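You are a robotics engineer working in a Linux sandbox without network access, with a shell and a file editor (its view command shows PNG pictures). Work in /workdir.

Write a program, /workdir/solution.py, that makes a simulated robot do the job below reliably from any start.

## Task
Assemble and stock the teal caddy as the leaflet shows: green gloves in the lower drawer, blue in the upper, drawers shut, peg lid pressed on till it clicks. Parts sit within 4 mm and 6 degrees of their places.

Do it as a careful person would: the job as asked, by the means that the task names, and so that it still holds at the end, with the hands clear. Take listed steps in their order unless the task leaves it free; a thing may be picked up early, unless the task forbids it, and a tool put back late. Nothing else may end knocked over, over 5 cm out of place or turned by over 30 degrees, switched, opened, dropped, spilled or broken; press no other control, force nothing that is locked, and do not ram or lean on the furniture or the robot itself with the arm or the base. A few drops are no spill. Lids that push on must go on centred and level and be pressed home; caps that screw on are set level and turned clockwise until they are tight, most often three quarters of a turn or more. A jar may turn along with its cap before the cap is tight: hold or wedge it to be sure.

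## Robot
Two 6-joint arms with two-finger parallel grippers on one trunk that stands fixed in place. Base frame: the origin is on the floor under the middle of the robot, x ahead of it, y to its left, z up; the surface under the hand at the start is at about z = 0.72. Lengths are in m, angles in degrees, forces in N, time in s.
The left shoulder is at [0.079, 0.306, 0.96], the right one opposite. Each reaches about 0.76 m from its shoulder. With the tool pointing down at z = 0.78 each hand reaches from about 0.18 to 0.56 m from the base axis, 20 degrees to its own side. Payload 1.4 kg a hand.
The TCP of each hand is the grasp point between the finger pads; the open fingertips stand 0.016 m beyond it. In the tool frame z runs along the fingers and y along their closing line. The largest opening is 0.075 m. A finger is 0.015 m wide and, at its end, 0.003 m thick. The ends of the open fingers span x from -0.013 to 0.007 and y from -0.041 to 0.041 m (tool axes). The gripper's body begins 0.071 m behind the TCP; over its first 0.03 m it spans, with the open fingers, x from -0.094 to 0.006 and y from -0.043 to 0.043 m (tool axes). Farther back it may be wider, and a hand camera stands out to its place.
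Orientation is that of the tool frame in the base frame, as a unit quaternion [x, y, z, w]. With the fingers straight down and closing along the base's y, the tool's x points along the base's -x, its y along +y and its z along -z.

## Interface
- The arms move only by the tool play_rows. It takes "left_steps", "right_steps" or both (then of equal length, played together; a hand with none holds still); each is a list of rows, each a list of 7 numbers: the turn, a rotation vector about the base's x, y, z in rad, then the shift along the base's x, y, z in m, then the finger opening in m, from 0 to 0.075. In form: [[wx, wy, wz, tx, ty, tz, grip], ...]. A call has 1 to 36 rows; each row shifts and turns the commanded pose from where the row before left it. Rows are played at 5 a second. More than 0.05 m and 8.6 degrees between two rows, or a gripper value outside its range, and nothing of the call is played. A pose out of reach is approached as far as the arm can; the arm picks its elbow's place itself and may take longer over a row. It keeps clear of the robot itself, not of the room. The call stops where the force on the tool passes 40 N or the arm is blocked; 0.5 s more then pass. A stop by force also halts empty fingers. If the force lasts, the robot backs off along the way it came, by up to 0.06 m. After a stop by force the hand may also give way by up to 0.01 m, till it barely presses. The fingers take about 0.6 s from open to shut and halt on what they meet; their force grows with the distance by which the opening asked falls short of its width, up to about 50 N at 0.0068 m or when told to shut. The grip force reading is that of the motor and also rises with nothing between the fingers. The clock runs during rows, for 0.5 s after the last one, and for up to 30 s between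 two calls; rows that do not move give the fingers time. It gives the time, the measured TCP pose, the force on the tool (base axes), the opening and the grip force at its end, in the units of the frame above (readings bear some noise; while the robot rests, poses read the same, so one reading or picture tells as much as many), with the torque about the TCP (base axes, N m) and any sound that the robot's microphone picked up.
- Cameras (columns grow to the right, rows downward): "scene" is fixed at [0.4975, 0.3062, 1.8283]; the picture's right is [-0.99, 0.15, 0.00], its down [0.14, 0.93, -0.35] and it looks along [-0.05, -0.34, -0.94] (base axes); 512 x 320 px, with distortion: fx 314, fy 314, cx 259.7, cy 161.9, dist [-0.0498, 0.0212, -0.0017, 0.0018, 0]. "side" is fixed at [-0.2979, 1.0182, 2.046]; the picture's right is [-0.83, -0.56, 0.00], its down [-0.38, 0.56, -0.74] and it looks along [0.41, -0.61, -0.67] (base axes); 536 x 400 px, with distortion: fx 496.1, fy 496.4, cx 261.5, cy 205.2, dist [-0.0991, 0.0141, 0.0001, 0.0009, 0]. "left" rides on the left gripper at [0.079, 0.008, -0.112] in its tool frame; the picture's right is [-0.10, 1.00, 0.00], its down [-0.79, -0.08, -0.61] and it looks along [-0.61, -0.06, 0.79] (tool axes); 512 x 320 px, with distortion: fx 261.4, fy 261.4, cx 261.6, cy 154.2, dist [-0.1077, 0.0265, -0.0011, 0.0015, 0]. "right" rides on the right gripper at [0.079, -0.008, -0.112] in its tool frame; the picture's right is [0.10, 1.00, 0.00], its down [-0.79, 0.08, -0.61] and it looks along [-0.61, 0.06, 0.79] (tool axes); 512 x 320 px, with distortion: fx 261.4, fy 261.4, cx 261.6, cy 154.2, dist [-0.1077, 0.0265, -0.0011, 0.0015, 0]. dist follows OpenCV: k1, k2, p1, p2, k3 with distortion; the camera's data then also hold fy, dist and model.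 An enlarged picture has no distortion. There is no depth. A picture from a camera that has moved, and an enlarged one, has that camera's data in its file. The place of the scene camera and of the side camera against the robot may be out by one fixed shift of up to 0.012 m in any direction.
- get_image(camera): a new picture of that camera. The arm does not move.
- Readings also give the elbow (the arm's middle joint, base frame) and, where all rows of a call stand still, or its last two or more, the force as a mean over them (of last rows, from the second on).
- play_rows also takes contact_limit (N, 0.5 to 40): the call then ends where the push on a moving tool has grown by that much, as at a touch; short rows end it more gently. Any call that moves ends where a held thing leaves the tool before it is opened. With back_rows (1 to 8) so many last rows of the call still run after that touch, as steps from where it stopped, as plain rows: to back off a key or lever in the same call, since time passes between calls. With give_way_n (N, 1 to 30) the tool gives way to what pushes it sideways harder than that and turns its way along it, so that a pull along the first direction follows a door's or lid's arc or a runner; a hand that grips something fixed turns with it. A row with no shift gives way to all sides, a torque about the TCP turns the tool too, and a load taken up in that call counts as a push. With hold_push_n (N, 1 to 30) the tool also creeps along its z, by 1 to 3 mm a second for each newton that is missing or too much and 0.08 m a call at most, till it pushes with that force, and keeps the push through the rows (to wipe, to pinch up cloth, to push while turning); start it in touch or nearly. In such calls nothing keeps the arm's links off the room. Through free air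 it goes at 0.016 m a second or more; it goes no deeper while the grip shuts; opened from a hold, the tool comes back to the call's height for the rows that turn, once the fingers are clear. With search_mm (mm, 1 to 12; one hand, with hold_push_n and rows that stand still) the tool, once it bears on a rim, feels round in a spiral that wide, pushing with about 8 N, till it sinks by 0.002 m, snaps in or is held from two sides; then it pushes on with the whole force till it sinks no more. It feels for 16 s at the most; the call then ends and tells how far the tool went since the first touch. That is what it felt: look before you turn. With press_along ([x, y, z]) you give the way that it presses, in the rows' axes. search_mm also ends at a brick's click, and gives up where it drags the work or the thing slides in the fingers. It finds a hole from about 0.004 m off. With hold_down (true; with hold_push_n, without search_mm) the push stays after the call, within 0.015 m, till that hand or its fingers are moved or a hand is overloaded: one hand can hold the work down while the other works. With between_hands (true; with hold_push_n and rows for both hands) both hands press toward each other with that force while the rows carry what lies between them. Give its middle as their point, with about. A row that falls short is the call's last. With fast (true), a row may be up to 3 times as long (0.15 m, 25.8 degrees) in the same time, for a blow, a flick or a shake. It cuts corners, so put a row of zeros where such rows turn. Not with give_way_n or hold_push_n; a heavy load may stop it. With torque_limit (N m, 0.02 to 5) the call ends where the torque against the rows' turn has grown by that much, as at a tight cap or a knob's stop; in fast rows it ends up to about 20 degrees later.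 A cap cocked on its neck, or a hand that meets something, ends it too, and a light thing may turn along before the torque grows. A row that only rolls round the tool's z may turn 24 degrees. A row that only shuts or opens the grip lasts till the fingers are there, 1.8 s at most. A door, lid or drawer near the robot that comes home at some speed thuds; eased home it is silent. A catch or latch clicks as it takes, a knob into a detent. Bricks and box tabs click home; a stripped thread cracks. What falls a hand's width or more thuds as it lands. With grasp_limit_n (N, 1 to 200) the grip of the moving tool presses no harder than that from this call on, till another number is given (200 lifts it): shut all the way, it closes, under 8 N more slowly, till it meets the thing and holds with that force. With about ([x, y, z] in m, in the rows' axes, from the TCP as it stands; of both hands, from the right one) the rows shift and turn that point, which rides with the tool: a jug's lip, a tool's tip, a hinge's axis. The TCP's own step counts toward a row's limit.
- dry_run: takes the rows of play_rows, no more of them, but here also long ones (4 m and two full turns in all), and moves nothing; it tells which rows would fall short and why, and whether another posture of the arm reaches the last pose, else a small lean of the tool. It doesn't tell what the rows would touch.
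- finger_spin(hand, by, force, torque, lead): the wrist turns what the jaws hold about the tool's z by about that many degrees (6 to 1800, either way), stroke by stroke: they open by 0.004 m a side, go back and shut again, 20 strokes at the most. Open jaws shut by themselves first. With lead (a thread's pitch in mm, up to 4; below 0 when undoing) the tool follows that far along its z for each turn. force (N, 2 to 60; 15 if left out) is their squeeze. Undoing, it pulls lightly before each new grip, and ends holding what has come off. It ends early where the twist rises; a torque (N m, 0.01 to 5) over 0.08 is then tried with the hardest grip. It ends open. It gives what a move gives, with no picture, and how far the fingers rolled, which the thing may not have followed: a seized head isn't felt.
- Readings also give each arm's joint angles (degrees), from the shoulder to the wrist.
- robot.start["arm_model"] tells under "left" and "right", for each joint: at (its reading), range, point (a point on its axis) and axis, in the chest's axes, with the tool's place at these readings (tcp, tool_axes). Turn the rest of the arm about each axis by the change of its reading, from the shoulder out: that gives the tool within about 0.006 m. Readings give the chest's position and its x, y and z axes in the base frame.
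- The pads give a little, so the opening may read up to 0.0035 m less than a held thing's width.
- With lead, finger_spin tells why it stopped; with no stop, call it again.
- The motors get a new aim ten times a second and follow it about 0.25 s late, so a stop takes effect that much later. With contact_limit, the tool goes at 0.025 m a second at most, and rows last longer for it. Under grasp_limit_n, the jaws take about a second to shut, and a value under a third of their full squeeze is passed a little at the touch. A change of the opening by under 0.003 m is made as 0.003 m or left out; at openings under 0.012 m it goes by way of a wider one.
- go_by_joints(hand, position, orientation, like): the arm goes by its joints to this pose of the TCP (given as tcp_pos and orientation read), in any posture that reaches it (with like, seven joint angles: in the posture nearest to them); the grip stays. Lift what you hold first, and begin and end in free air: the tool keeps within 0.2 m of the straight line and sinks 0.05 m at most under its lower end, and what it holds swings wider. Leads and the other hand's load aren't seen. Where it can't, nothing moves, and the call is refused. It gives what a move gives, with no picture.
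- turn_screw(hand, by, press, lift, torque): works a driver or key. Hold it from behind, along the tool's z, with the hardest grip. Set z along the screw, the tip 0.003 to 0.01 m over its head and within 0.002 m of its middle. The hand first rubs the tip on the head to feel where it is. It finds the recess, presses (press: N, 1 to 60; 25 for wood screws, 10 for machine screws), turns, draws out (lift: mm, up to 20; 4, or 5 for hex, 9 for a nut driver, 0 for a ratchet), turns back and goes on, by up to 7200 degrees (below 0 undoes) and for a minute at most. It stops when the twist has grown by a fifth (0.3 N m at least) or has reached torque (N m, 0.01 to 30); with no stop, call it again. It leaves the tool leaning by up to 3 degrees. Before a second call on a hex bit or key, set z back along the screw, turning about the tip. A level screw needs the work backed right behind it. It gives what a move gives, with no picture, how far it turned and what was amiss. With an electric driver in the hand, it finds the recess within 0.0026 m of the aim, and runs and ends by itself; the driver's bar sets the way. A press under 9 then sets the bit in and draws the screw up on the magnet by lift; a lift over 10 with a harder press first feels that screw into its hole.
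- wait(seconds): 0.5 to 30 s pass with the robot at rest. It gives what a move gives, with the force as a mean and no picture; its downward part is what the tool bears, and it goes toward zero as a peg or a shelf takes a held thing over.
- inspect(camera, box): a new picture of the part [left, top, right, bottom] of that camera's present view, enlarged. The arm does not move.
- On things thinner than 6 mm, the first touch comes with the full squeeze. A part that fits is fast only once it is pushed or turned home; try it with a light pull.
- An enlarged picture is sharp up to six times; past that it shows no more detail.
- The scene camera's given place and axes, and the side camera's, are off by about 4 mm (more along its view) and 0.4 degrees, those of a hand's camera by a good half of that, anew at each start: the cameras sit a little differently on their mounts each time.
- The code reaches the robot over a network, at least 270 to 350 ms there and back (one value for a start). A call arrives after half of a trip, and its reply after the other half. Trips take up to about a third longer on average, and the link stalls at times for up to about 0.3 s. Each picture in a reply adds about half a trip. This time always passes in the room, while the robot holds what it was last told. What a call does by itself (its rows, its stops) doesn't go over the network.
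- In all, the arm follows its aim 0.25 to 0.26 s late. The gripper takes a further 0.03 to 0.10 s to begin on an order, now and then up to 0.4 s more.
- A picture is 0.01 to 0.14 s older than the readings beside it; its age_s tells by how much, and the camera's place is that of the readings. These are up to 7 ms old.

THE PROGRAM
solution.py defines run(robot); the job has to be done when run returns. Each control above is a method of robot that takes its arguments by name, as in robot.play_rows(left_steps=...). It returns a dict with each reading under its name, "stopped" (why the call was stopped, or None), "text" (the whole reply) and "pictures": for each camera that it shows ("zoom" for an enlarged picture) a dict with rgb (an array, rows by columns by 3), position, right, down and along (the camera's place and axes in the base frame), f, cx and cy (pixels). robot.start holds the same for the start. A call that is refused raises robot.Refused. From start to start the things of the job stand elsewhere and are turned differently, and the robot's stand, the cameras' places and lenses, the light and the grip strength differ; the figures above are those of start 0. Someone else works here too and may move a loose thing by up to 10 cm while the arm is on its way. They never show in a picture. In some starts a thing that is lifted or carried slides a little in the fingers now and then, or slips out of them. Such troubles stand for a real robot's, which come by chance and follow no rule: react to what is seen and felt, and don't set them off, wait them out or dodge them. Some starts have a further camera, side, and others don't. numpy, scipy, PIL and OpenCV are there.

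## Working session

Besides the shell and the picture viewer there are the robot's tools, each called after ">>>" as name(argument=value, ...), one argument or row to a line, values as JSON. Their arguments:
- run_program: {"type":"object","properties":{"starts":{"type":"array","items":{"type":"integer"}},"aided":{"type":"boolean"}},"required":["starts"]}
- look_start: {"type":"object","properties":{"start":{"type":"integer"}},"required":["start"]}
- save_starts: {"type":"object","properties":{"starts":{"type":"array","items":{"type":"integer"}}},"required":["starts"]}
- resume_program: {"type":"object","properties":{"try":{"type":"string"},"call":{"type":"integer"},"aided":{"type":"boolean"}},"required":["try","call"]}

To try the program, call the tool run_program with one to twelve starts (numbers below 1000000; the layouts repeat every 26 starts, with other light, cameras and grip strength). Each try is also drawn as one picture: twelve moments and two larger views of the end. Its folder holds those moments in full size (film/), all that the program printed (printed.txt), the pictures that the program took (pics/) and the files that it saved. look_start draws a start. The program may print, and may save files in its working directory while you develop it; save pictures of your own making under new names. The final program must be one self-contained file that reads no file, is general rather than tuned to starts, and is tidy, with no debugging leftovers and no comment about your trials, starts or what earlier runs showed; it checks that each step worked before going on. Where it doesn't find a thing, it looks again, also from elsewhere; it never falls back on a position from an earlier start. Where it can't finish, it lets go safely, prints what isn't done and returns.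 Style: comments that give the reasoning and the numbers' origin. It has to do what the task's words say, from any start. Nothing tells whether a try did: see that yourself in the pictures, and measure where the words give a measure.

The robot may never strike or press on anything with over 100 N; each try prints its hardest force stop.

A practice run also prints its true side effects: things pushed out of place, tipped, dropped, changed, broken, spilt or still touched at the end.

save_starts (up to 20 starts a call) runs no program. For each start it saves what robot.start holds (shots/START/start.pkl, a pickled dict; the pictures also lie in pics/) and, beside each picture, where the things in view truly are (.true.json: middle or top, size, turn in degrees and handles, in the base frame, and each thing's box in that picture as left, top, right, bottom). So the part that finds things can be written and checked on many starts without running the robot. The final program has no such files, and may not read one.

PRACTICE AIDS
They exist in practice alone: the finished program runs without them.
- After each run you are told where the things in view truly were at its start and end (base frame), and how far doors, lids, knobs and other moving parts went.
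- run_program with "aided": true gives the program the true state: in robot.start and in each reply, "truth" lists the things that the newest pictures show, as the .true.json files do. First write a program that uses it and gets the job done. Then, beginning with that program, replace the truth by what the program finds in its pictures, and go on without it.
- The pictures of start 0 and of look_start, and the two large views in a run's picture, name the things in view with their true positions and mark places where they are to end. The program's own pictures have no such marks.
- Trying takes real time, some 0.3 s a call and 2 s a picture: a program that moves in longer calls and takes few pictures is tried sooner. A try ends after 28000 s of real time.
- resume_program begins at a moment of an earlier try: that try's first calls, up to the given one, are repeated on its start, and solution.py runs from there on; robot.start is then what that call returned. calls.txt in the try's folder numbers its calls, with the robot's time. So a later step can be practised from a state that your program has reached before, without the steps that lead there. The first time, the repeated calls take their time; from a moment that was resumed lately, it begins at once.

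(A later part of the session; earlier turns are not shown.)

```bash
cd /workdir; ls; wc src/*
```

```text
G.pkl
dev.py
pics
runs
shots
solution.py
src
start0
tile.py
v
views9.pkl
   31    71  1656 src/exp1.py
   27    37  1348 src/exp2.py
   26    68  1217 src/exp3.py
   28    69  1597 src/exp4.py
   36   102  2032 src/expbase.py
   51   123  4042 src/geo_dev.py
   89   332  2604 src/kin.py
  287  1844 14100 src/vision.py
  575  2646 28596 total
```

```bash
cd /workdir; cat src/kin.py; cat src/vision.py
```

```text
import math
import numpy as np
import cv2
from scipy.spatial.transform import Rotation


def rot(v):
    return cv2.Rodrigues(np.asarray(v, float).reshape(3, 1))[0]


def rotvec(R):
    return Rotation.from_matrix(R).as_rotvec()


def pose(R=None, p=(0, 0, 0)):
    T = np.eye(4)
    if R is not None:
        T[:3, :3] = R
    T[:3, 3] = p
    return T


def inv(T):
    return pose(T[:3, :3].T, -T[:3, :3].T @ T[:3, 3])


def apply(T, X):
    return np.asarray(X, float) @ T[:3, :3].T + T[:3, 3]


def rz(deg):
    return rot([0, 0, math.radians(deg)])


def ry(deg):
    return rot([0, math.radians(deg), 0])


def rx(deg):
    return rot([math.radians(deg), 0, 0])


DOWN = np.diag([-1.0, 1.0, -1.0])


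def aim(azimuth, tilt, roll=0.0):
    return rz(azimuth) @ ry(-tilt) @ DOWN @ rz(roll)


class Chain:
    USED = [0, 1, 3, 4, 5, 6]

    def __init__(self, model, chest):
        u = self.USED
        self.at = np.radians(np.array(model['at'])[u])
        self.range = np.radians(np.array(model['range'])[u])
        self.point = apply(chest, np.array(model['point'])[u])
        axis = np.array(model['axis'])[u] @ chest[:3, :3].T
        self.axis = axis / np.linalg.norm(axis, axis=1)[:, None]
        R = Rotation.from_matrix(np.array(model['tool_axes']).T).as_matrix()
        self.tool = chest @ pose(R, model['tcp'])

    def forward(self, q, full=False):
        T = np.eye(4)
        points, axes = np.empty((6, 3)), np.empty((6, 3))
        for i in range(6):
            points[i] = T[:3, :3] @ self.point[i] + T[:3, 3]
            axes[i] = T[:3, :3] @ self.axis[i]
            R = rot(self.axis[i] * (q[i] - self.at[i]))
            T = T @ pose(R, self.point[i] - R @ self.point[i])
        T = T @ self.tool
        if not full:
            return T
        J = np.vstack([np.cross(axes, T[:3, 3] - points).T, axes.T])
        return T, J, points, axes

    def inverse(self, goal, q=None, margin=0.0):
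        q = np.radians([0, 40, 110, 20, 90, 0]) if q is None else np.array(q)
        lo, hi = self.range[:, 0] + margin, self.range[:, 1] - margin
        W = np.array([1, 1, 1, .2, .2, .2])
        for _ in range(60):
            T, J, _, _ = self.forward(q, True)
            e = np.r_[goal[:3, 3] - T[:3, 3], cv2.Rodrigues(goal[:3, :3] @ T[:3, :3].T)[0].ravel()] * W
            if np.linalg.norm(e) < 2e-5:
                break
            A = J * W[:, None]
            dq = np.linalg.solve(A.T @ A + (1e-5 + 0.02 * e @ e) * np.eye(6), A.T @ e)
            q = np.clip(q + dq * min(1, 0.4 / max(np.abs(dq).max(), 1e-9)), lo, hi)
        return q, float(np.linalg.norm(e))


# ---------------------------------------------------------------- shapes and how they look

class Solid:
    """A convex piece of a thing: its bounding planes and its edges, in the thing's frame."""

    def __init__(self, corners, faces, colour, sharp=True):
        self.corners = V = np.asarray(corners, float)
        self.colour = np.asarray(colour, float)
        self.sharp = sharp
        self.middle = V.mean(0)
        self.radius = np.linalg.norm(V - self.middle, axis=1).max()
        normals, sides = [], {}
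        for k, face in enumerate(faces):
            P = V[face] - V[face].mean(0)
            n = np.cross(P, np.roll(P, -1, 0)).sum(0)
            normals.append(n / np.linalg.norm(n) * np.sign(n @ (V[face[0]] - self.middle)))
            for a, b in zip(face, face[1:] + face[:1]):
                sides.setdefault((min(a, b), max(a, b)), []).append(k)
        self.normals = np.array(normals)
        self.offsets = np.array([n @ V[face].mean(0) for n, face in zip(self.normals, faces)])
        self.edges = np.array(list(sides))
        self.edge_faces = np.array(list(sides.values()))
        a, b = self.normals[self.edge_faces.T]
        # Facets of a round wall meet at under 30 degrees: those edges show only as outline.
        self.crease = (a * b).sum(1) < 0.86


def loft(foot, top, colour, sharp=True):
    """The solid between two rings of corners (mm)."""
    n = len(foot)
    faces = [list(range(n)), list(range(n, 2 * n))] + [[i, (i + 1) % n, n + (i + 1) % n, n + i] for i in range(n)]
    return Solid(np.vstack([foot, top]) / 1000.0, faces, colour, sharp)


def box(x0, x1, y0, y1, z0, z1, colour, sharp=True):
    ring = [(x0, y0), (x1, y0), (x1, y1), (x0, y1)]
    return loft([p + (z0,) for p in ring], [p + (z1,) for p in ring], colour, sharp)


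def drum(radius, z0, z1, colour, top_radius=None, sharp=True):
    a = np.arange(24) * math.pi / 12
    # 1.005: a 24-sided ring is on average that much narrower than the circle through its corners.
    ring = lambda r, z: np.c_[1.005 * r * np.cos(a), 1.005 * r * np.sin(a), np.full(24, z)]
    return loft(ring(radius, z0), ring(top_radius or radius, z1), colour, sharp)


class Node:
    """A frame that hangs on a parent frame, with what is believed about its place."""

    def __init__(self, local, parent=None, solids=(), name=''):
        self.local, self.parent, self.solids, self.name = local.copy(), parent, list(solids), name
        self.mean = self.info = None

    def world(self):
        return self.local if self.parent is None else self.parent.world() @ self.local

    def chain(self):
        return [self] + ([] if self.parent is None else self.parent.chain())

    def believe(self, mm, degrees):
        """Takes the present place as a prior with these spreads along and about its own axes."""
        spread = np.r_[np.broadcast_to(mm, 3) / 1000.0, np.radians(np.broadcast_to(degrees, 3))]
        self.mean, self.info = self.local.copy(), np.diag(spread ** -2.0)
        return self


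def nudged(T, twist):
    return T @ pose(rot(twist[3:]), twist[:3])


def twist_between(A, B):
    """The shift and turn, in A's axes, that take A to B."""
    D = inv(A) @ B
    return np.r_[D[:3, 3], rotvec(D[:3, :3])]


class Picture:
    """One picture with its lens; the camera's place is a node, so that it can be fitted."""

    def __init__(self, data, node):
        self.node = node
        self.rgb = np.asarray(data['rgb'], np.float32)
        self.smooth = cv2.GaussianBlur(self.rgb, (0, 0), 0.8)
        self.size = np.array(self.rgb.shape[1::-1])
        self.f = np.array([data['f'], data.get('fy', data['f'])])
        self.centre = np.array([data['cx'], data['cy']])
        self.dist = np.array(data.get('dist', np.zeros(5)), float)

    def lens(self, X):
        """Pixels of points in the camera's frame."""
        x, y = (X[..., :2] / np.maximum(X[..., 2:], 1e-3)).T
        k1, k2, p1, p2, k3 = self.dist
        r2 = np.minimum(x * x + y * y, 2.5)
        s = 1 + r2 * (k1 + r2 * (k2 + r2 * k3))
        bent = np.array([x * s + 2 * p1 * x * y + p2 * (r2 + 2 * x * x), y * s + p1 * (r2 + 2 * y * y) + 2 * p2 * x * y])
        return bent.T * self.f + self.centre

    def project(self, X):
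        return self.lens(apply(inv(self.node.world()), X))

    def inside(self, uv, margin):
        return ((uv > margin) & (uv < self.size - 1 - margin)).all(-1)

    def at(self, uv, image=None):
        image = self.smooth if image is None else image
        grid = np.asarray(uv, np.float32).reshape(len(uv), -1, 2)
        out = cv2.remap(image, grid, None, cv2.INTER_LINEAR, borderMode=cv2.BORDER_REPLICATE)
        return out.reshape(np.shape(uv)[:-1] + image.shape[2:])


def camera_pose(data):
    R = Rotation.from_matrix(np.array([data['right'], data['down'], data['along']], float).T).as_matrix()
    return pose(R, data['position'])


def cast(eye, rays, things):
    """What unit rays from the eye meet first: distance, colour, upward part of the normal, thing's index."""
    with np.errstate(divide='ignore', invalid='ignore'):
        depth = np.where(rays[:, 2] < 0, (TRAY_Z - 0.002 - eye[2]) / rays[:, 2], np.inf)
        colour = np.tile(np.array(GREY, float), (len(rays), 1))
        normal = np.tile([0.0, 0.0, 1.0], (len(rays), 1))
        which = np.full(len(rays), -1)
        for k, thing in enumerate(things):
            T = thing.world()
            o, D = apply(inv(T), eye), rays @ T[:3, :3]
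            for s in thing.solids:
                c = s.middle - o
                near = np.flatnonzero(c @ c - np.maximum(D @ c, 0) ** 2 < s.radius ** 2)
                if not len(near):
                    continue
                slope = D[near] @ s.normals.T
                t = (s.offsets - s.normals @ o) / slope
                enter = np.where(slope < 0, t, -np.inf)
                face = enter.argmax(1)
                t0, t1 = enter.max(1), np.where(slope >= 0, t, np.inf).min(1)
                hit = (t0 < t1) & (t0 > 0) & (t0 < depth[near])
                i = near[hit]
                depth[i], colour[i], which[i] = t0[hit], s.colour, k
                normal[i] = s.normals[face[hit]] @ T[:3, :3].T
    return depth, colour, normal, which


def tones(rgb):
    """Log brightness and two log colour ratios: light and colour cast only shift these."""
    L = np.log(np.maximum(rgb, 0) + 12.0)
    return np.stack([L.mean(-1), L[..., 0] - L[..., 1], L[..., 2] - L[..., 1]], -1)


class Outline:
    """Points on those edges of a thing that a picture should show, with the step in tone across each."""

    def __init__(self, picture, thing, others, spacing=6.0):
        self.picture, self.thing = picture, thing
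        cam, T = picture.node.world(), thing.world()
        eye = apply(inv(T), cam[:3, 3])
        ends, source = [], []
        for k, s in enumerate(thing.solids):
            facing = (s.normals @ eye > s.offsets)[s.edge_faces]
            shown = np.flatnonzero((facing[:, 0] != facing[:, 1]) | (facing.all(1) & s.crease))
            if s.sharp:
                ends.append(s.corners[s.edges[shown]])
                source.append(np.c_[np.full(len(shown), k), shown])
        ends, source = np.concatenate(ends), np.concatenate(source)
        C = apply(inv(cam) @ T, ends)
        span = np.linalg.norm(picture.lens(C[:, 0]) - picture.lens(C[:, 1]), axis=1)
        count = np.clip(np.floor(span / spacing + np.arange(len(span)) * 0.618 % 1), 0, 300).astype(int)
        edge = np.repeat(np.arange(len(ends)), count)
        share = (np.arange(len(edge)) - np.repeat(np.cumsum(count) - count, count) + 0.5) / count[edge]
        along = ends[edge, 1] - ends[edge, 0]
        P = ends[edge, 0] + share[:, None] * along
        X = apply(T, P)
        uv = picture.project(X)
        keep = picture.inside(uv, 4) & ((X - cam[:3, 3]) @ cam[:3, 2] > 0.02)
        P, X, uv, along, edge, share = P[keep], X[keep], uv[keep], along[keep] @ T[:3, :3].T, edge[keep], share[keep]
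        along /= np.linalg.norm(along, axis=1)[:, None]
        tangent = picture.project(X + 1e-4 * along) - uv
        tangent /= np.maximum(np.linalg.norm(tangent, axis=1), 1e-9)[:, None]
        rays = X - cam[:3, 3]
        reach = np.linalg.norm(rays, axis=1)
        rays /= reach[:, None]
        side = np.cross(rays, along)
        side *= 1.2 / picture.f[0] / np.maximum(np.linalg.norm(side, axis=1), 1e-9)[:, None]
        scene = [thing] + [o for o in others if o is not thing]
        depth, colour, normal, which = (a.reshape((3, len(P)) + a.shape[1:]) for a in
                                        cast(cam[:3, 3], np.vstack([rays, rays - side, rays + side]), scene))
        # Light comes from above: an upright face shows about 0.7 as bright as a level one.
        tone = tones(colour[1:] * (0.7 + 0.3 * normal[1:, :, 2:]))
        step = tone[1] - tone[0]
        same_face = (normal[1] * normal[2]).sum(1) > 0.9
        jump = np.abs(np.minimum(depth[1], 9) - np.minimum(depth[2], 9)) > 0.008
        real = ~same_face | jump | (np.abs(step).max(1) > 0.1)
        hidden = np.minimum(depth[1], depth[2]) < reach - 0.03
        keep = (depth[0] > reach - 0.0005) & real & ~hidden & (which[1:] == 0).any(0)
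        self.points, self.step, self.tangent = P[keep], step[keep], tangent[keep]
        self.normal = self.tangent @ np.array([[0.0, 1.0], [-1.0, 0.0]])
        self.source = np.c_[source[edge], share][keep]
        self.signed = (np.abs(self.step[:, 0]) > 0.25) | (np.abs(self.step[:, 1:]).max(1, initial=0) > 0.25)
        self.uv = uv[keep]

    def response(self, change):
        """How well a measured change of tone fits the expected step, 0 to 1."""
        step = self.step.reshape((len(self.step),) + (1,) * (change.ndim - 2) + (3,))
        hue = (step[..., 1:] ** 2).sum(-1)
        by_hue = (change[..., 1:] * step[..., 1:]).sum(-1) / np.maximum(0.35 * hue, 1e-6)
        by_light = change[..., 0] * np.sign(step[..., 0]) / 0.12
        either = np.minimum(np.abs(change[..., 0]) / 0.2, 0.5)
        signed = self.signed.reshape(step.shape[:-1])
        plain = np.clip(1.5 - np.linalg.norm(change[..., 1:], axis=-1) / 0.3, 0.1, 1)
        return np.clip(np.where(hue > 0.09, by_hue, plain * np.where(signed, np.minimum(by_light, 1), either)), 0, 1)

    def measure(self, reach):
        """Looks this many pixels to both sides of each point for steps like the expected one."""
        offsets = np.arange(-reach - 2, reach + 3.0)
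        line = self.uv[:, None] + offsets[:, None] * self.normal[:, None]
        profile = sum(self.picture.at(line + k * self.tangent[:, None]) for k in (-2, -1, 0, 1, 2)) / 5
        slope = np.linalg.norm(profile[:, 2:] - profile[:, :-2], axis=2)
        before, here, after = slope[:, :-2], slope[:, 1:-1], slope[:, 2:]
        peak = (here >= before) & (here > after) & self.picture.inside(line[:, 2:-2], 1)
        tone = tones(profile)
        self.found = offsets[2:-2] + np.where(peak, 0.5 * (before - after) / np.minimum(before - 2 * here + after, -1e-6), 0)
        self.quality = peak * self.response(tone[:, 4:] - tone[:, :-4]) * here / (here + 6.0)

    def match(self, spread):
        """Each point's distance (px) to its likeliest step, and the weight that this deserves."""
        moved = ((self.picture.project(apply(self.thing.world(), self.points)) - self.uv) * self.normal).sum(1)
        gap = self.found - moved[:, None]
        weight = self.quality / (1 + (gap / spread) ** 2) ** 2
        best = weight.argmax(1)
        rows = np.arange(len(best))
        return gap[rows, best], weight[rows, best]

    def slopes(self):
        """World points, and the change of each one's pixel offset with its world position."""
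        cam = self.picture.node.world()
        X = apply(self.thing.world(), self.points)
        C = apply(inv(cam), X)
        n = self.normal * self.picture.f
        g = np.c_[n, -(n * C[:, :2]).sum(1) / C[:, 2]] / C[:, 2:]
        return X, g @ cam[:3, :3].T


def normal_equations(outlines, free, spread):
    """Gauss-Newton terms for the free nodes, from their priors and the matched edges."""
    H, b = np.zeros((6 * len(free),) * 2), np.zeros(6 * len(free))
    for k, node in enumerate(free):
        i = slice(6 * k, 6 * k + 6)
        H[i, i] = node.info
        b[i] = node.info @ twist_between(node.local, node.mean)
    for o in outlines:
        gap, weight = o.match(spread)
        X, g = o.slopes()
        J = np.zeros((len(X), len(b)))
        for k, node in enumerate(free):
            sign = (node in o.thing.chain()) - (node in o.picture.node.chain())
            if sign:
                T = node.world()
                J[:, 6 * k:6 * k + 6] = sign * np.c_[g @ T[:3, :3], np.cross(X - T[:3, 3], g) @ T[:3, :3]]
        # Neighbouring points err alike, so each counts as good to 1.5 px only.
        weight = weight / max(1.5, spread) ** 2
        H += J.T @ (J * weight[:, None])
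        b += J.T @ (gap * weight)
    return H, b


def fit(pictures, things, scene, free, reaches=(10, 5, 3)):
    """Moves the free nodes till the things' edges lie on those in the pictures.

    Returns the covariance of the free nodes and, for each thing, the share of its expected edges that was found.
    """
    for reach in reaches:
        outlines = [Outline(p, t, scene) for p in pictures for t in things]
        outlines = [o for o in outlines if len(o.points)]
        for o in outlines:
            o.measure(reach)
        for spread in reach * np.array([0.8, 0.6, 0.45, 0.35, 0.35]):
            H, b = normal_equations(outlines, free, spread)
            for node, twist in zip(free, np.linalg.solve(H, b).reshape(-1, 6)):
                node.local = nudged(node.local, twist)
    return np.linalg.inv(H), {t: support([o for o in outlines if o.thing is t]) for t in things}


def support(outlines):
    """The share of the clear-cut edge points that lie on a fitting step, and how many there are."""
    weights = np.concatenate([np.zeros(0)] + [o.match(2.0)[1][o.signed] for o in outlines])
    return (float(np.minimum(weights / 0.4, 1).mean()) if len(weights) else 0.0), len(weights)
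```

```bash
cd /workdir; cat src/geo_dev.py; cat src/expbase.py; cat dev.py; cat tile.py; cat /tmp/cal.py
```

```text
TRAY_Z=0.724
GREY=(112,114,118); WHITE=(215,215,215); TEAL=(42,135,135); BLACK=(48,48,48); DARK=(70,72,75)
G=dict(t=3,fl=3,H=105,mid0=25,mid1=28,hb=62,hf=35,xk=10,
  railz0=49,railz1=52,railw=6,railx=-72,
  lrib_h=36,lrib_d=4,lrib_g=2.6,lrib_t=2.2,lx=0,
  s1=-25,s2=-77,s3=-51,frib_h=9,frib_x0=-38,frib_x1=-18,brib_x0=18,brib_x1=38,wribf_h=28,wribb_h=30,srib_g=2.6,
  dx0=-63,dx1=83,dw=47.5,dh=44,dt=2.5,dfl=2.5,hw=4.5,hz0=11,hz1=33,hx=-83,
  lid_p=5,lid_f=9,lid_h=15,lid_t=3,peg=10.5,
  ldt=2,sdt=2,hold_t=6,hold_g=2.5,hold_h=10,hold_l=20,holdL=40)
def caddy(g):
    t,fl,H=g['t'],g['fl'],g['H']; B=lambda *a: box(*a,TEAL)
    S=[B(-75,75,-130,130,0,fl),B(-75,75,130-t,130,fl,H),B(-75,75,g['mid0'],g['mid1'],fl,H),B(75-t,75,g['mid1'],130-t,fl,H),
       B(75-t,75,-130+t,g['mid0'],fl,g['hb']),B(-75,-75+t,-130+t,g['mid0'],fl,g['hf'])]
    prof=[(-75,fl),(75,fl),(75,g['hb']),(g['xk'],g['hb']),(-75,g['hf'])]
    S.append(loft([(x,-130,z) for x,z in prof],[(x,-130+t,z) for x,z in prof],TEAL))
    S+= [B(g['railx'],75-t,g['mid1'],g['mid1']+g['railw'],g['railz0'],g['railz1']),B(g['railx'],75-t,130-t-g['railw'],130-t,g['railz0'],g['railz1'])]
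    d=g['lrib_d']
    for sg in (-1,1):
        a,b=sorted([sg*g['lrib_g'],sg*(g['lrib_g']+g['lrib_t'])])
        S+=[B(g['lx']+a,g['lx']+b,-130+t,-130+t+d,fl,g['lrib_h']),B(g['lx']+a,g['lx']+b,g['mid0']-d,g['mid0'],fl,g['lrib_h'])]
        a,b=sorted([sg*g['srib_g'],sg*(g['srib_g']+g['lrib_t'])])
        for y in (g['s1'],g['s2']):
            S+=[B(g['frib_x0'],g['frib_x1'],y+a,y+b,fl,g['frib_h']),B(-75+t,-75+t+d,y+a,y+b,fl,g['wribf_h'])]
        y=g['s3']; S+=[B(g['brib_x0'],g['brib_x1'],y+a,y+b,fl,g['frib_h']),B(75-t-d,75-t,y+a,y+b,fl,g['wribb_h'])]
    return S
def drawer(g):
    B=lambda *a: box(*a,WHITE); x0,x1,w,h,t,fl=g['dx0'],g['dx1'],g['dw'],g['dh'],g['dt'],g['dfl']
    return [B(x0,x1,-w,w,0,fl),B(x0,x1,-w,-w+t,fl,h),B(x0,x1,w-t,w,fl,h),B(x0,x0+t,-w+t,w-t,fl,h),B(x1-t,x1,-w+t,w-t,fl,h),B(g['hx'],x0,-g['hw'],g['hw'],g['hz0'],g['hz1'])]
def lid(g):
    B=lambda *a: box(*a,WHITE); p,f,h,t=g['lid_p'],g['lid_f'],g['lid_h'],g['lid_t']
    return [B(-71.5,71.5,-49,49,0,p),B(-75,75,-52.5,52.5,p,f),B(-75,75,-52.5,-52.5+t,f,h),B(-75,75,52.5-t,52.5,f,h),B(-75,-75+t,-52.5+t,52.5-t,f,h),B(75-t,75,-52.5+t,52.5-t,f,h),drum(g['peg'],f,45,WHITE)]
def longd(g): return [box(-75.5,75.5,-g['ldt'],g['ldt'],0,58,WHITE)]
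def shortd(g): return [box(-34.5,34.5,-g['sdt'],g['sdt'],0,46,WHITE)]
def holder(g,l=None):
    l=l or g['hold_l']; return [box(-l,l,g['hold_g'],g['hold_t'],0,g['hold_h'],DARK),box(-l,l,-g['hold_t'],-g['hold_g'],0,g['hold_h'],DARK)]
def holderL(g): return holder(g,g['holdL'])
LAY=[('caddy',caddy,-5,193),('long',longd,0,0),('s1',shortd,-165,140),('s2',shortd,-165,98),('s3',shortd,-165,56),('h1',holder,-165,140),('h2',holder,-165,98),('h3',holder,-165,56),('hl',holderL,0,0),
 ('d1',drawer,-5,403),('d2',drawer,-5,530),('lid',lid,5,-100)]
def world(ld,g):
    return [Node(pose(None,[ld[0]+x/1000,ld[1]+y/1000,TRAY_Z]),None,fn(g),n) for n,fn,x,y in LAY]
G.update(fz0=14,fx0=-4,fX0=4,fy0=3,fi0=0, fx1=-20,fX1=5,fy1=6,fi1=0, fx2=-45,fX2=6,fy2=12,fi2=0.5, fz3=-55,fx3=-90,fX3=8,fy3=20,fi3=2,fz4=-67)
def fingers(g,op):
    rings=[(g['fz0'],g['fx0'],g['fX0'],g['fi0'],g['fy0']),(-5,g['fx1'],g['fX1'],g['fi1'],g['fy1']),(-30,g['fx2'],g['fX2'],g['fi2'],g['fy2']),(g['fz3'],g['fx3'],g['fX3'],g['fi3'],g['fy3']),(g['fz4'],g['fx3'],g['fX3'],g['fi3'],g['fy3'])]
    S=[]; h=op*500
    for sg in (-1,1):
        R=[[(x0,sg*(h+i),z),(x1,sg*(h+i),z),(x1,sg*(h+y),z),(x0,sg*(h+y),z)] for z,x0,x1,i,y in rings]
        S+=[loft(a,b,BLACK) for a,b in zip(R,R[1:])]
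    S.append(box(-92,6,-48,48,-88,-67,BLACK,False))
    return S
G.update(H=104.5,hb=61.7,hf=39.5,xk=10.5,railz0=49.5,railz1=52.6,railw=7.5,railx=-75,lrib_h=47,lrib_d=3.7,lrib_g=2.5,lrib_t=2.8,frib_h=11.6,frib_x0=-29.7,frib_x1=-8.3,brib_x0=8.3,brib_x1=29.7,wribf_h=31,wribb_h=37.5,srib_g=2.5,
 dx0=-63,dx1=83.5,dh=43,dt=2.8,dfl=3,hw=4.8,hz0=12,hz1=34,lid_p=5,lid_f=8,lid_h=17,peg=11,hold_t=6.3,hold_g=2.5,hold_h=13.5)
import pickle
np.set_printoptions(precision=2, suppress=True, linewidth=200)
def read(r,h):
    return pose(Rotation.from_quat(r[h+'_orientation']).as_matrix(), r[h+'_tcp_pos'])
def projp(p,X):
    d=np.asarray(X)-p['position']; z=d@p['along']
    x,y=(d@p['right'])/z,(d@p['down'])/z
    k=p.get('dist',[0,0]); r2=x*x+y*y; s=1+k[0]*r2+k[1]*r2*r2
    return np.array([p['cx']+p['f']*x*s, p['cy']+p['f']*y*s]), z
def zoomat(robot,cam,p,X,w):
    (u,v),z=projp(p,X); H,W=p['rgb'].shape[:2]
    hw=min(W/2,max(w*p['f']/z/2,W/12)); hh=hw*H/W
    u=np.clip(u,hw,W-hw); v=np.clip(v,hh,H-hh)
    box=[int(round(u-hw)),int(round(v-hh)),int(round(u+hw)),int(round(v+hh))]
    try: return robot.inspect(camera=cam,box=box)
    except robot.Refused as e: print(e)
class A:
    def __init__(s,robot,h):
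        s.robot=robot; s.h=h; s.r=robot.start; s.cmd=read(s.r,h); s.grip=0.075
        s.chain=Chain(robot.start['arm_model'][h],pose(None,robot.start['chest position'])) if 'arm_model' in robot.start else None
    def go(s,T,step=0.03,n=None,still=0,tag='',quiet=False,**kw):
        if s.chain:
            q,e=s.chain.inverse(T)
            if e>1e-3: print(tag,'UNREACHABLE',e); return False
        d=T[:3,3]-s.cmd[:3,3]; w=rotvec(T[:3,:3]@s.cmd[:3,:3].T)
        n=n or max(1,int(np.ceil(max(np.linalg.norm(d)/step,np.linalg.norm(w)/0.1))))
        rows=[list(map(float,np.r_[w/n,d/n,s.grip]))]*n+[[0,0,0,0,0,0,s.grip]]*still
        s.r=s.robot.play_rows(**{s.h+'_steps':rows},**kw); s.cmd=T.copy()
        M=read(s.r,s.h)
        if not quiet: print(tag,'pos',M[:3,3]*1000,'err',(M[:3,3]-T[:3,3])*1000,np.degrees(rotvec(M[:3,:3]@T[:3,:3].T)),'F',s.r[s.h+'_ft_force'],'op',s.r[s.h+'_opening'],s.r['stopped'],[l for l in s.r['text'].split('\n') if not l.startswith(('left','right','chest','clock'))])
        return True
    def by(s,d,**kw):
        T=s.cmd.copy(); T[:3,3]+=d; s.go(T,**kw)
    def shoot(s,*targets):
        r=s.robot.get_image(camera=s.h); p=r['pictures'][s.h]
        for X,w in targets: zoomat(s.robot,s.h,p,X,w)
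import sys,os,json,glob,pickle,time
def load_src(*names):
    ns={}
    for n in names: exec(compile(open(f'/workdir/src/{n}.py').read(),n+'.py','exec'),ns)
    return ns
import numpy as np, cv2
np.set_printoptions(precision=2, suppress=True, linewidth=200)
def loadpic(f):
    d=json.load(open(f[:-4]+'.json')); d['rgb']=cv2.imread(f)[:,:,::-1].copy(); return d
def draw(ns,pic,things,scene,scale=2,gain=1.3,spacing=4):
    im=cv2.resize(np.clip(pic.rgb[:,:,::-1]*gain,0,255).astype(np.uint8),None,fx=scale,fy=scale,interpolation=cv2.INTER_CUBIC)
    for t in things:
        o=ns['Outline'](pic,t,scene,spacing)
        if not len(o.points): continue
        o.measure(3); gap,w=o.match(2.0)
        for (u,v),wi,s in zip((o.uv+0.5)*scale-0.5,w,o.signed):
            cv2.circle(im,(int(round(u)),int(round(v))),0 if scale<2 else 1,(0,255,0) if wi>0.25 else ((0,0,255) if s else (255,0,255)),-1)
    return im
def montage(ims,out,cols=2):
    h=max(i.shape[0] for i in ims); w=max(i.shape[1] for i in ims)
    ims=[cv2.copyMakeBorder(i,0,h-i.shape[0],0,w-i.shape[1],cv2.BORDER_CONSTANT) for i in ims]
    while len(ims)%cols: ims.append(np.zeros_like(ims[0]))
    cv2.imwrite(out,np.vstack([np.hstack(ims[r:r+cols]) for r in range(0,len(ims),cols)]))
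import sys,cv2,numpy as np
def tile(files,out,cols=2,scale=1.0,gain=1.0):
    ims=[cv2.imread(f) for f in files]
    h=max(i.shape[0] for i in ims); w=max(i.shape[1] for i in ims)
    ims=[cv2.copyMakeBorder(i,0,h-i.shape[0],0,w-i.shape[1],cv2.BORDER_CONSTANT) for i in ims]
    ims=[cv2.resize(i,None,fx=scale,fy=scale,interpolation=cv2.INTER_CUBIC) for i in ims]
    ims=[np.clip(i*gain,0,255).astype(np.uint8) for i in ims]
    for i,f in zip(ims,files): cv2.putText(i,f.split('/')[-1],(3,12),0,0.4,(0,255,255),1)
    while len(ims)%cols: ims.append(np.zeros_like(ims[0]))
    cv2.imwrite(out,np.vstack([np.hstack(ims[r:r+cols]) for r in range(0,len(ims),cols)]))
if __name__=='__main__':
    tile(sys.argv[5:],sys.argv[1],int(sys.argv[2]),float(sys.argv[3]),float(sys.argv[4]))
import sys; sys.path.insert(0,'/workdir')
from dev import *
ns=load_src('kin','vision','geo_dev'); globals().update(ns)
out=pickle.load(open('/workdir/views9.pkl','rb'))
d=pickle.load(open('/workdir/shots/0/start.pkl','rb'))
C={h:Chain(d['arm_model'][h],pose(None,[0,0,.96])) for h in ('left','right')}
groups={}
for l in out: groups.setdefault((l['run'],l['hand']),[]).append(l)
def grav(c,q):
    T,J,P,A=c.forward(q,True)
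    tool=apply(T,[-.04,0,-.11])
    coms=[(1,(P[1]+P[2])/2,1.3),(2,(P[2]+P[3])/2,1.0),(3,(P[3]+P[4])/2,.45),(4,P[5],.35),(5,tool,.7)]
    return np.array([sum(m*np.cross(x-P[i],[0,0,-9.81])@A[i] for k,x,m in coms if k>=i) for i in range(6)])
for key,L in groups.items():
    c=C[key[1]]; rows=[]; prev=None
    for l in L:
        q,e=c.inverse(l['read'],np.radians(np.array(l['q'])[Chain.USED])); l['qq']=q; l['dq']=np.zeros(6) if prev is None else q-prev; prev=q; l['tau']=grav(c,q)
    for name in ('b','b+m','b+m+g','b+m+g+sgn','b+m+g+dir','b+m+g+base','b+m+g+sgn+dir+base'):
        x=None
        def model(l,x):
            q=l['qq']+x[:6]
            if 'g' in name.split('+'): q=q+x[12:18]*l['tau']
            if 'sgn' in name: q=q+x[18:24]*np.tanh(l['tau']/np.array([1,.5,.5,.15,.1,.05]))
            if 'dir' in name: q=q+x[24:30]*np.tanh(l['dq']/.02)
            T=c.forward(q)
            if 'm' in name: T=nudged(T,x[6:12])
            if 'base' in name: T=pose(rot(x[33:36]),x[30:33])@T
            return T
        U=[l for l in L if np.sqrt(np.diag(l['cov'])[:3].max())<.0016 and 'zoom' not in l]
        pr=np.r_[[.1]*6,[.004]*3,[.006]*3,[.02]*6,[.02]*12,[.005]*3,[.01]*3]
        def res(x): return np.concatenate([twist_between(model(l,x),l['fit'])/np.r_[[.001]*3,[.003]*3] for l in U]+[x/pr])
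        from scipy.optimize import least_squares
        x=least_squares(res,np.zeros(36),x_scale=pr).x
        E=np.array([twist_between(model(l,x),l['fit']) for l in U])
        print(key,len(U),name,'rms mm',E[:,:3].std(0)*1000,'deg',np.degrees(E[:,3:].std(0)))
        if name in('b+m+g','b+m+g+sgn+dir+base'): print('    b',np.degrees(x[:6]),'m',x[6:9]*1000,np.degrees(x[9:12]),'g',np.degrees(x[12:18]),'sgn',np.degrees(x[18:24]),'dir',np.degrees(x[24:30]),x[30:33]*1000,np.degrees(x[33:]))
print(np.array([l['tau'] for l in L[:8]]))
```

View /workdir/start0/pics/000_scene.png

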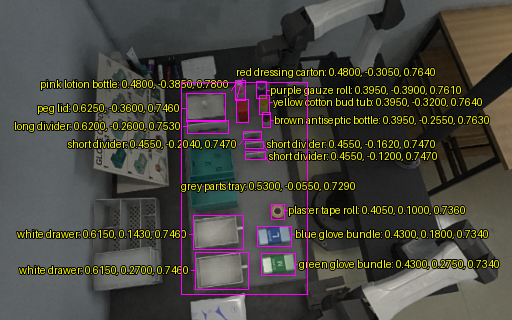

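```bash
cd /workdir; ls runs; ls runs/006_start12 runs/006_start12/pics | head -150; ls shots/0 shots/0/pics; cat shots/0/pics/000_scene.true.json | head -c 5000; python3 -c "
import pickle;d=pickle.load(open('shots/0/start.pkl','rb'));print(d['arm_model']);print(d['text'])"
```

```text
003_start2
004_start0
004_start3
005_start10
006_start12
007_start12
008_start12
008_start14
008_start21
009_start14
009_start21
runs/006_start12:
calls.txt
film
film.png
pics
printed.txt
solution.py

runs/006_start12/pics:
000_left.json
000_left.png
000_right.json
000_right.png
000_scene.json
000_scene.png
000_side.json
000_side.png
003_right.json
003_right.png
004_zoom.json
004_zoom.png
005_zoom.json
005_zoom.png
008_right.json
008_right.png
009_zoom.json
009_zoom.png
012_right.json
012_right.png
013_zoom.json
013_zoom.png
015_right.json
015_right.png
016_zoom.json
016_zoom.png
019_right.json
019_right.png
020_zoom.json
020_zoom.png
022_right.json
022_right.png
024_zoom.json
024_zoom.png
026_right.json
026_right.png
027_zoom.json
027_zoom.png
029_right.json
029_right.png
031_zoom.json
031_zoom.png
032_zoom.json
032_zoom.png
033_zoom.json
033_zoom.png
034_zoom.json
034_zoom.png
038_left.json
038_left.png
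039_zoom.json
039_zoom.png
040_zoom.json
040_zoom.png
042_left.json
042_left.png
043_zoom.json
043_zoom.png
046_left.json
046_left.png
047_zoom.json
047_zoom.png
048_zoom.json
048_zoom.png
050_left.json
050_left.png
051_zoom.json
051_zoom.png
054_left.json
054_left.png
055_zoom.json
055_zoom.png
058_left.json
058_left.png
059_zoom.json
059_zoom.png
061_left.json
061_left.png
062_zoom.json
062_zoom.png
shots/0:
pics
start.pkl

shots/0/pics:
000_left.json
000_left.png
000_left.true.json
000_right.json
000_right.png
000_right.true.json
000_scene.json
000_scene.png
000_scene.true.json
000_side.json
000_side.png
000_side.true.json
{"time_s": 0.0, "things": [{"name": "long divider", "centre": [0.62, -0.26, 0.753], "size": [0.151, 0.004, 0.058], "yaw": 0.0, "tilt": 0, "foot_top_z": [0.724, 0.782], "box": [187, 120, 228, 133]}, {"name": "short divider", "centre": [0.455, -0.12, 0.747], "size": [0.004, 0.069, 0.046], "yaw": -90.0, "tilt": 0, "foot_top_z": [0.724, 0.77], "box": [245, 151, 265, 159]}, {"name": "short divider", "centre": [0.455, -0.162, 0.747], "size": [0.004, 0.069, 0.046], "yaw": -90.0, "tilt": 0, "foot_top_z": [0.724, 0.77], "box": [245, 141, 263, 148]}, {"name": "short divider", "centre": [0.455, -0.204, 0.747], "size": [0.004, 0.069, 0.046], "yaw": -90.0, "tilt": 0, "foot_top_z": [0.724, 0.77], "box": [243, 131, 261, 139]}, {"name": "white drawer", "centre": [0.615, 0.27, 0.746], "size": [0.095, 0.166, 0.044], "yaw": -90.0, "tilt": 0, "foot_top_z": [0.724, 0.768], "box": [195, 252, 248, 289]}, {"name": "white drawer", "centre": [0.615, 0.143, 0.746], "size": [0.095, 0.166, 0.044], "yaw": -90.0, "tilt": 0, "foot_top_z": [0.724, 0.768], "box": [193, 215, 243, 249]}, {"name": "green glove bundle", "centre": [0.43, 0.275, 0.734], "size": [0.055, 0.11, 0.02], "yaw":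 -90.0, "tilt": 0, "foot_top_z": [0.724, 0.744], "box": [261, 253, 295, 275]}, {"name": "blue glove bundle", "centre": [0.43, 0.18, 0.734], "size": [0.055, 0.11, 0.02], "yaw": -90.0, "tilt": 0, "foot_top_z": [0.724, 0.744], "box": [257, 226, 291, 246]}, {"name": "plaster tape roll", "centre": [0.405, 0.1, 0.736], "size": [0.049, 0.049, 0.025], "yaw": -90.0, "tilt": 0, "foot_top_z": [0.724, 0.749], "box": [271, 204, 284, 219]}, {"name": "pink lotion bottle", "centre": [0.48, -0.385, 0.78], "size": [0.038, 0.038, 0.112], "yaw": -90.0, "tilt": 0, "foot_top_z": [0.724, 0.836], "box": [235, 80, 245, 100]}, {"name": "red dressing carton", "centre": [0.48, -0.305, 0.764], "size": [0.056, 0.036, 0.08], "yaw": -90.0, "tilt": 0, "foot_top_z": [0.724, 0.804], "box": [236, 99, 248, 122]}, {"name": "brown antiseptic bottle", "centre": [0.395, -0.255, 0.763], "size": [0.029, 0.029, 0.078], "yaw": -90.0, "tilt": 0, "foot_top_z": [0.724, 0.802], "box": [262, 112, 270, 127]}, {"name": "yellow cotton bud tub", "centre": [0.395, -0.32, 0.764], "size": [0.039, 0.039, 0.08], "yaw": -90.0, "tilt": 0, "foot_top_z": [0.724, 0.804], "box": [259, 95, 269, 114]}, {"name": "purple gauze roll", "centre": [0.395, -0.39, 0.761], "size": [0.035, 0.035, 0.075], "yaw": -90.0, "tilt": 0, "foot_top_z": [0.724, 0.799], "box": [256, 81, 266, 98]}, {"name": "peg lid", "centre": [0.625, -0.36, 0.746], "size": [0.105, 0.15, 0.045], "yaw": -90.0, "tilt": 0, "foot_top_z": [0.724, 0.769], "box": [186, 93, 225, 121]}, {"name": "grey parts tray", "centre": [0.53, -0.055, 0.729], "size": [0.78, 0.38, 0.018], "yaw": -90.0, "tilt": 0, "foot_top_z": [0.72, 0.738], "box": [181, 82, 307, 294]}]}{'left': {'at': [-18.12, 6.25, 0.0, 102.64, 70.8, 90.53, -17.98], 'range': [[-148.0, 173.0], [-88.0, 118.0], [0.0, 0.0], [2.0, 175.0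], [-88.0, 88.0], [2.0, 178.0], [-118.0, 118.0]], 'point': [[0.06, 0.3, -0.0409], [0.079, 0.3062, 0.0], [0.079, 0.3062, 0.0], [0.1063, 0.3151, 0.2624], [0.3451, 0.3933, 0.2399], [0.383, 0.4057, 0.1661], [0.3455, 0.3938, 0.1306]], 'axis': [[0.0, 0.0, -1.0], [-0.3111, 0.9504, 0.0], [0.0, 0.0, 0.0], [-0.3111, 0.9504, 0.0], [-0.3111, 0.9504, 0.0], [0.9504, 0.3111, 0.0053], [-0.0022, -0.0105, 0.9999]], 'slides': [False, False, False, False, False, False, False], 'tcp': [0.3018, 0.3951, -0.0005], 'tool_axes': [[-1.0, -0.0025, -0.0022], [-0.0025, 0.9999, 0.0105], [0.0022, 0.0105, -0.9999]]}, 'right': {'at': [10.71, 6.11, 0.0, 95.79, 78.86, 89.77, 10.77], 'range': [[-148.0, 173.0], [-88.0, 118.0], [0.0, 0.0], [2.0, 175.0], [-88.0, 88.0], [2.0, 178.0], [-118.0, 118.0]], 'point': [[0.06, -0.3, -0.0409], [0.0796, -0.2963, 0.0], [0.0796, -0.2963, 0.0], [0.1073, -0.291, 0.2625], [0.355, -0.2442, 0.2707], [0.3928, -0.2371, 0.1961], [0.3535, -0.2443, 0.1614]], 'axis': [[0.0, 0.0, 1.0], [-0.1858, 0.9826, 0.0], [0.0, 0.0, 0.0], [-0.1858, 0.9826, 0.0], [-0.1858, 0.9826, 0.0], [-0.9825, -0.1858, 0.0134], [-0.0139, 0.0015, -0.9999]], 'slides': [False, False, False, False, False, False, False], 'tcp': [0.3077, -0.2441, 0.031], 'tool_axes': [[-0.9999, 0.0011, 0.0139], [0.0011, 1.0, 0.0015], [-0.0139, 0.0015, -0.9999]]}}
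clock: 0.0
left_tcp_pos: [0.3016, 0.3952, 0.9595]
left_orientation: [-0.001, 1.0, 0.005, 0.001]
left_ft_force: [0.6, 0.3, 0.3]
left_moment: [0.03, 0.05, 0.03]
left_opening: 0.075
left_grasp_force: 0.0
left_joint angles: [-18.1, 6.2, 0.0, 102.6, 70.8, 90.5, -18.0]
left_elbow: [0.106, 0.3149, 1.2219]
right_tcp_pos: [0.3078, -0.2441, 0.991]
right_orientation: [0.001, 1.0, 0.001, -0.007]
right_ft_force: [0.8, 0.1, 0.4]
right_moment: [-0.01, 0.0, -0.02]
right_opening: 0.075
right_grasp_force: 0.0
right_joint angles: [10.7, 6.1, 0.0, 95.8, 78.9, 89.8, 10.8]
right_elbow: [0.107, -0.291, 1.2222]
chest position: [-0.0, 0.0001, 0.96]
chest axes: [[1.0, 0.0, 0.0], [0.0, 1.0, 0.0], [0.0, 0.0, 1.0]]
```

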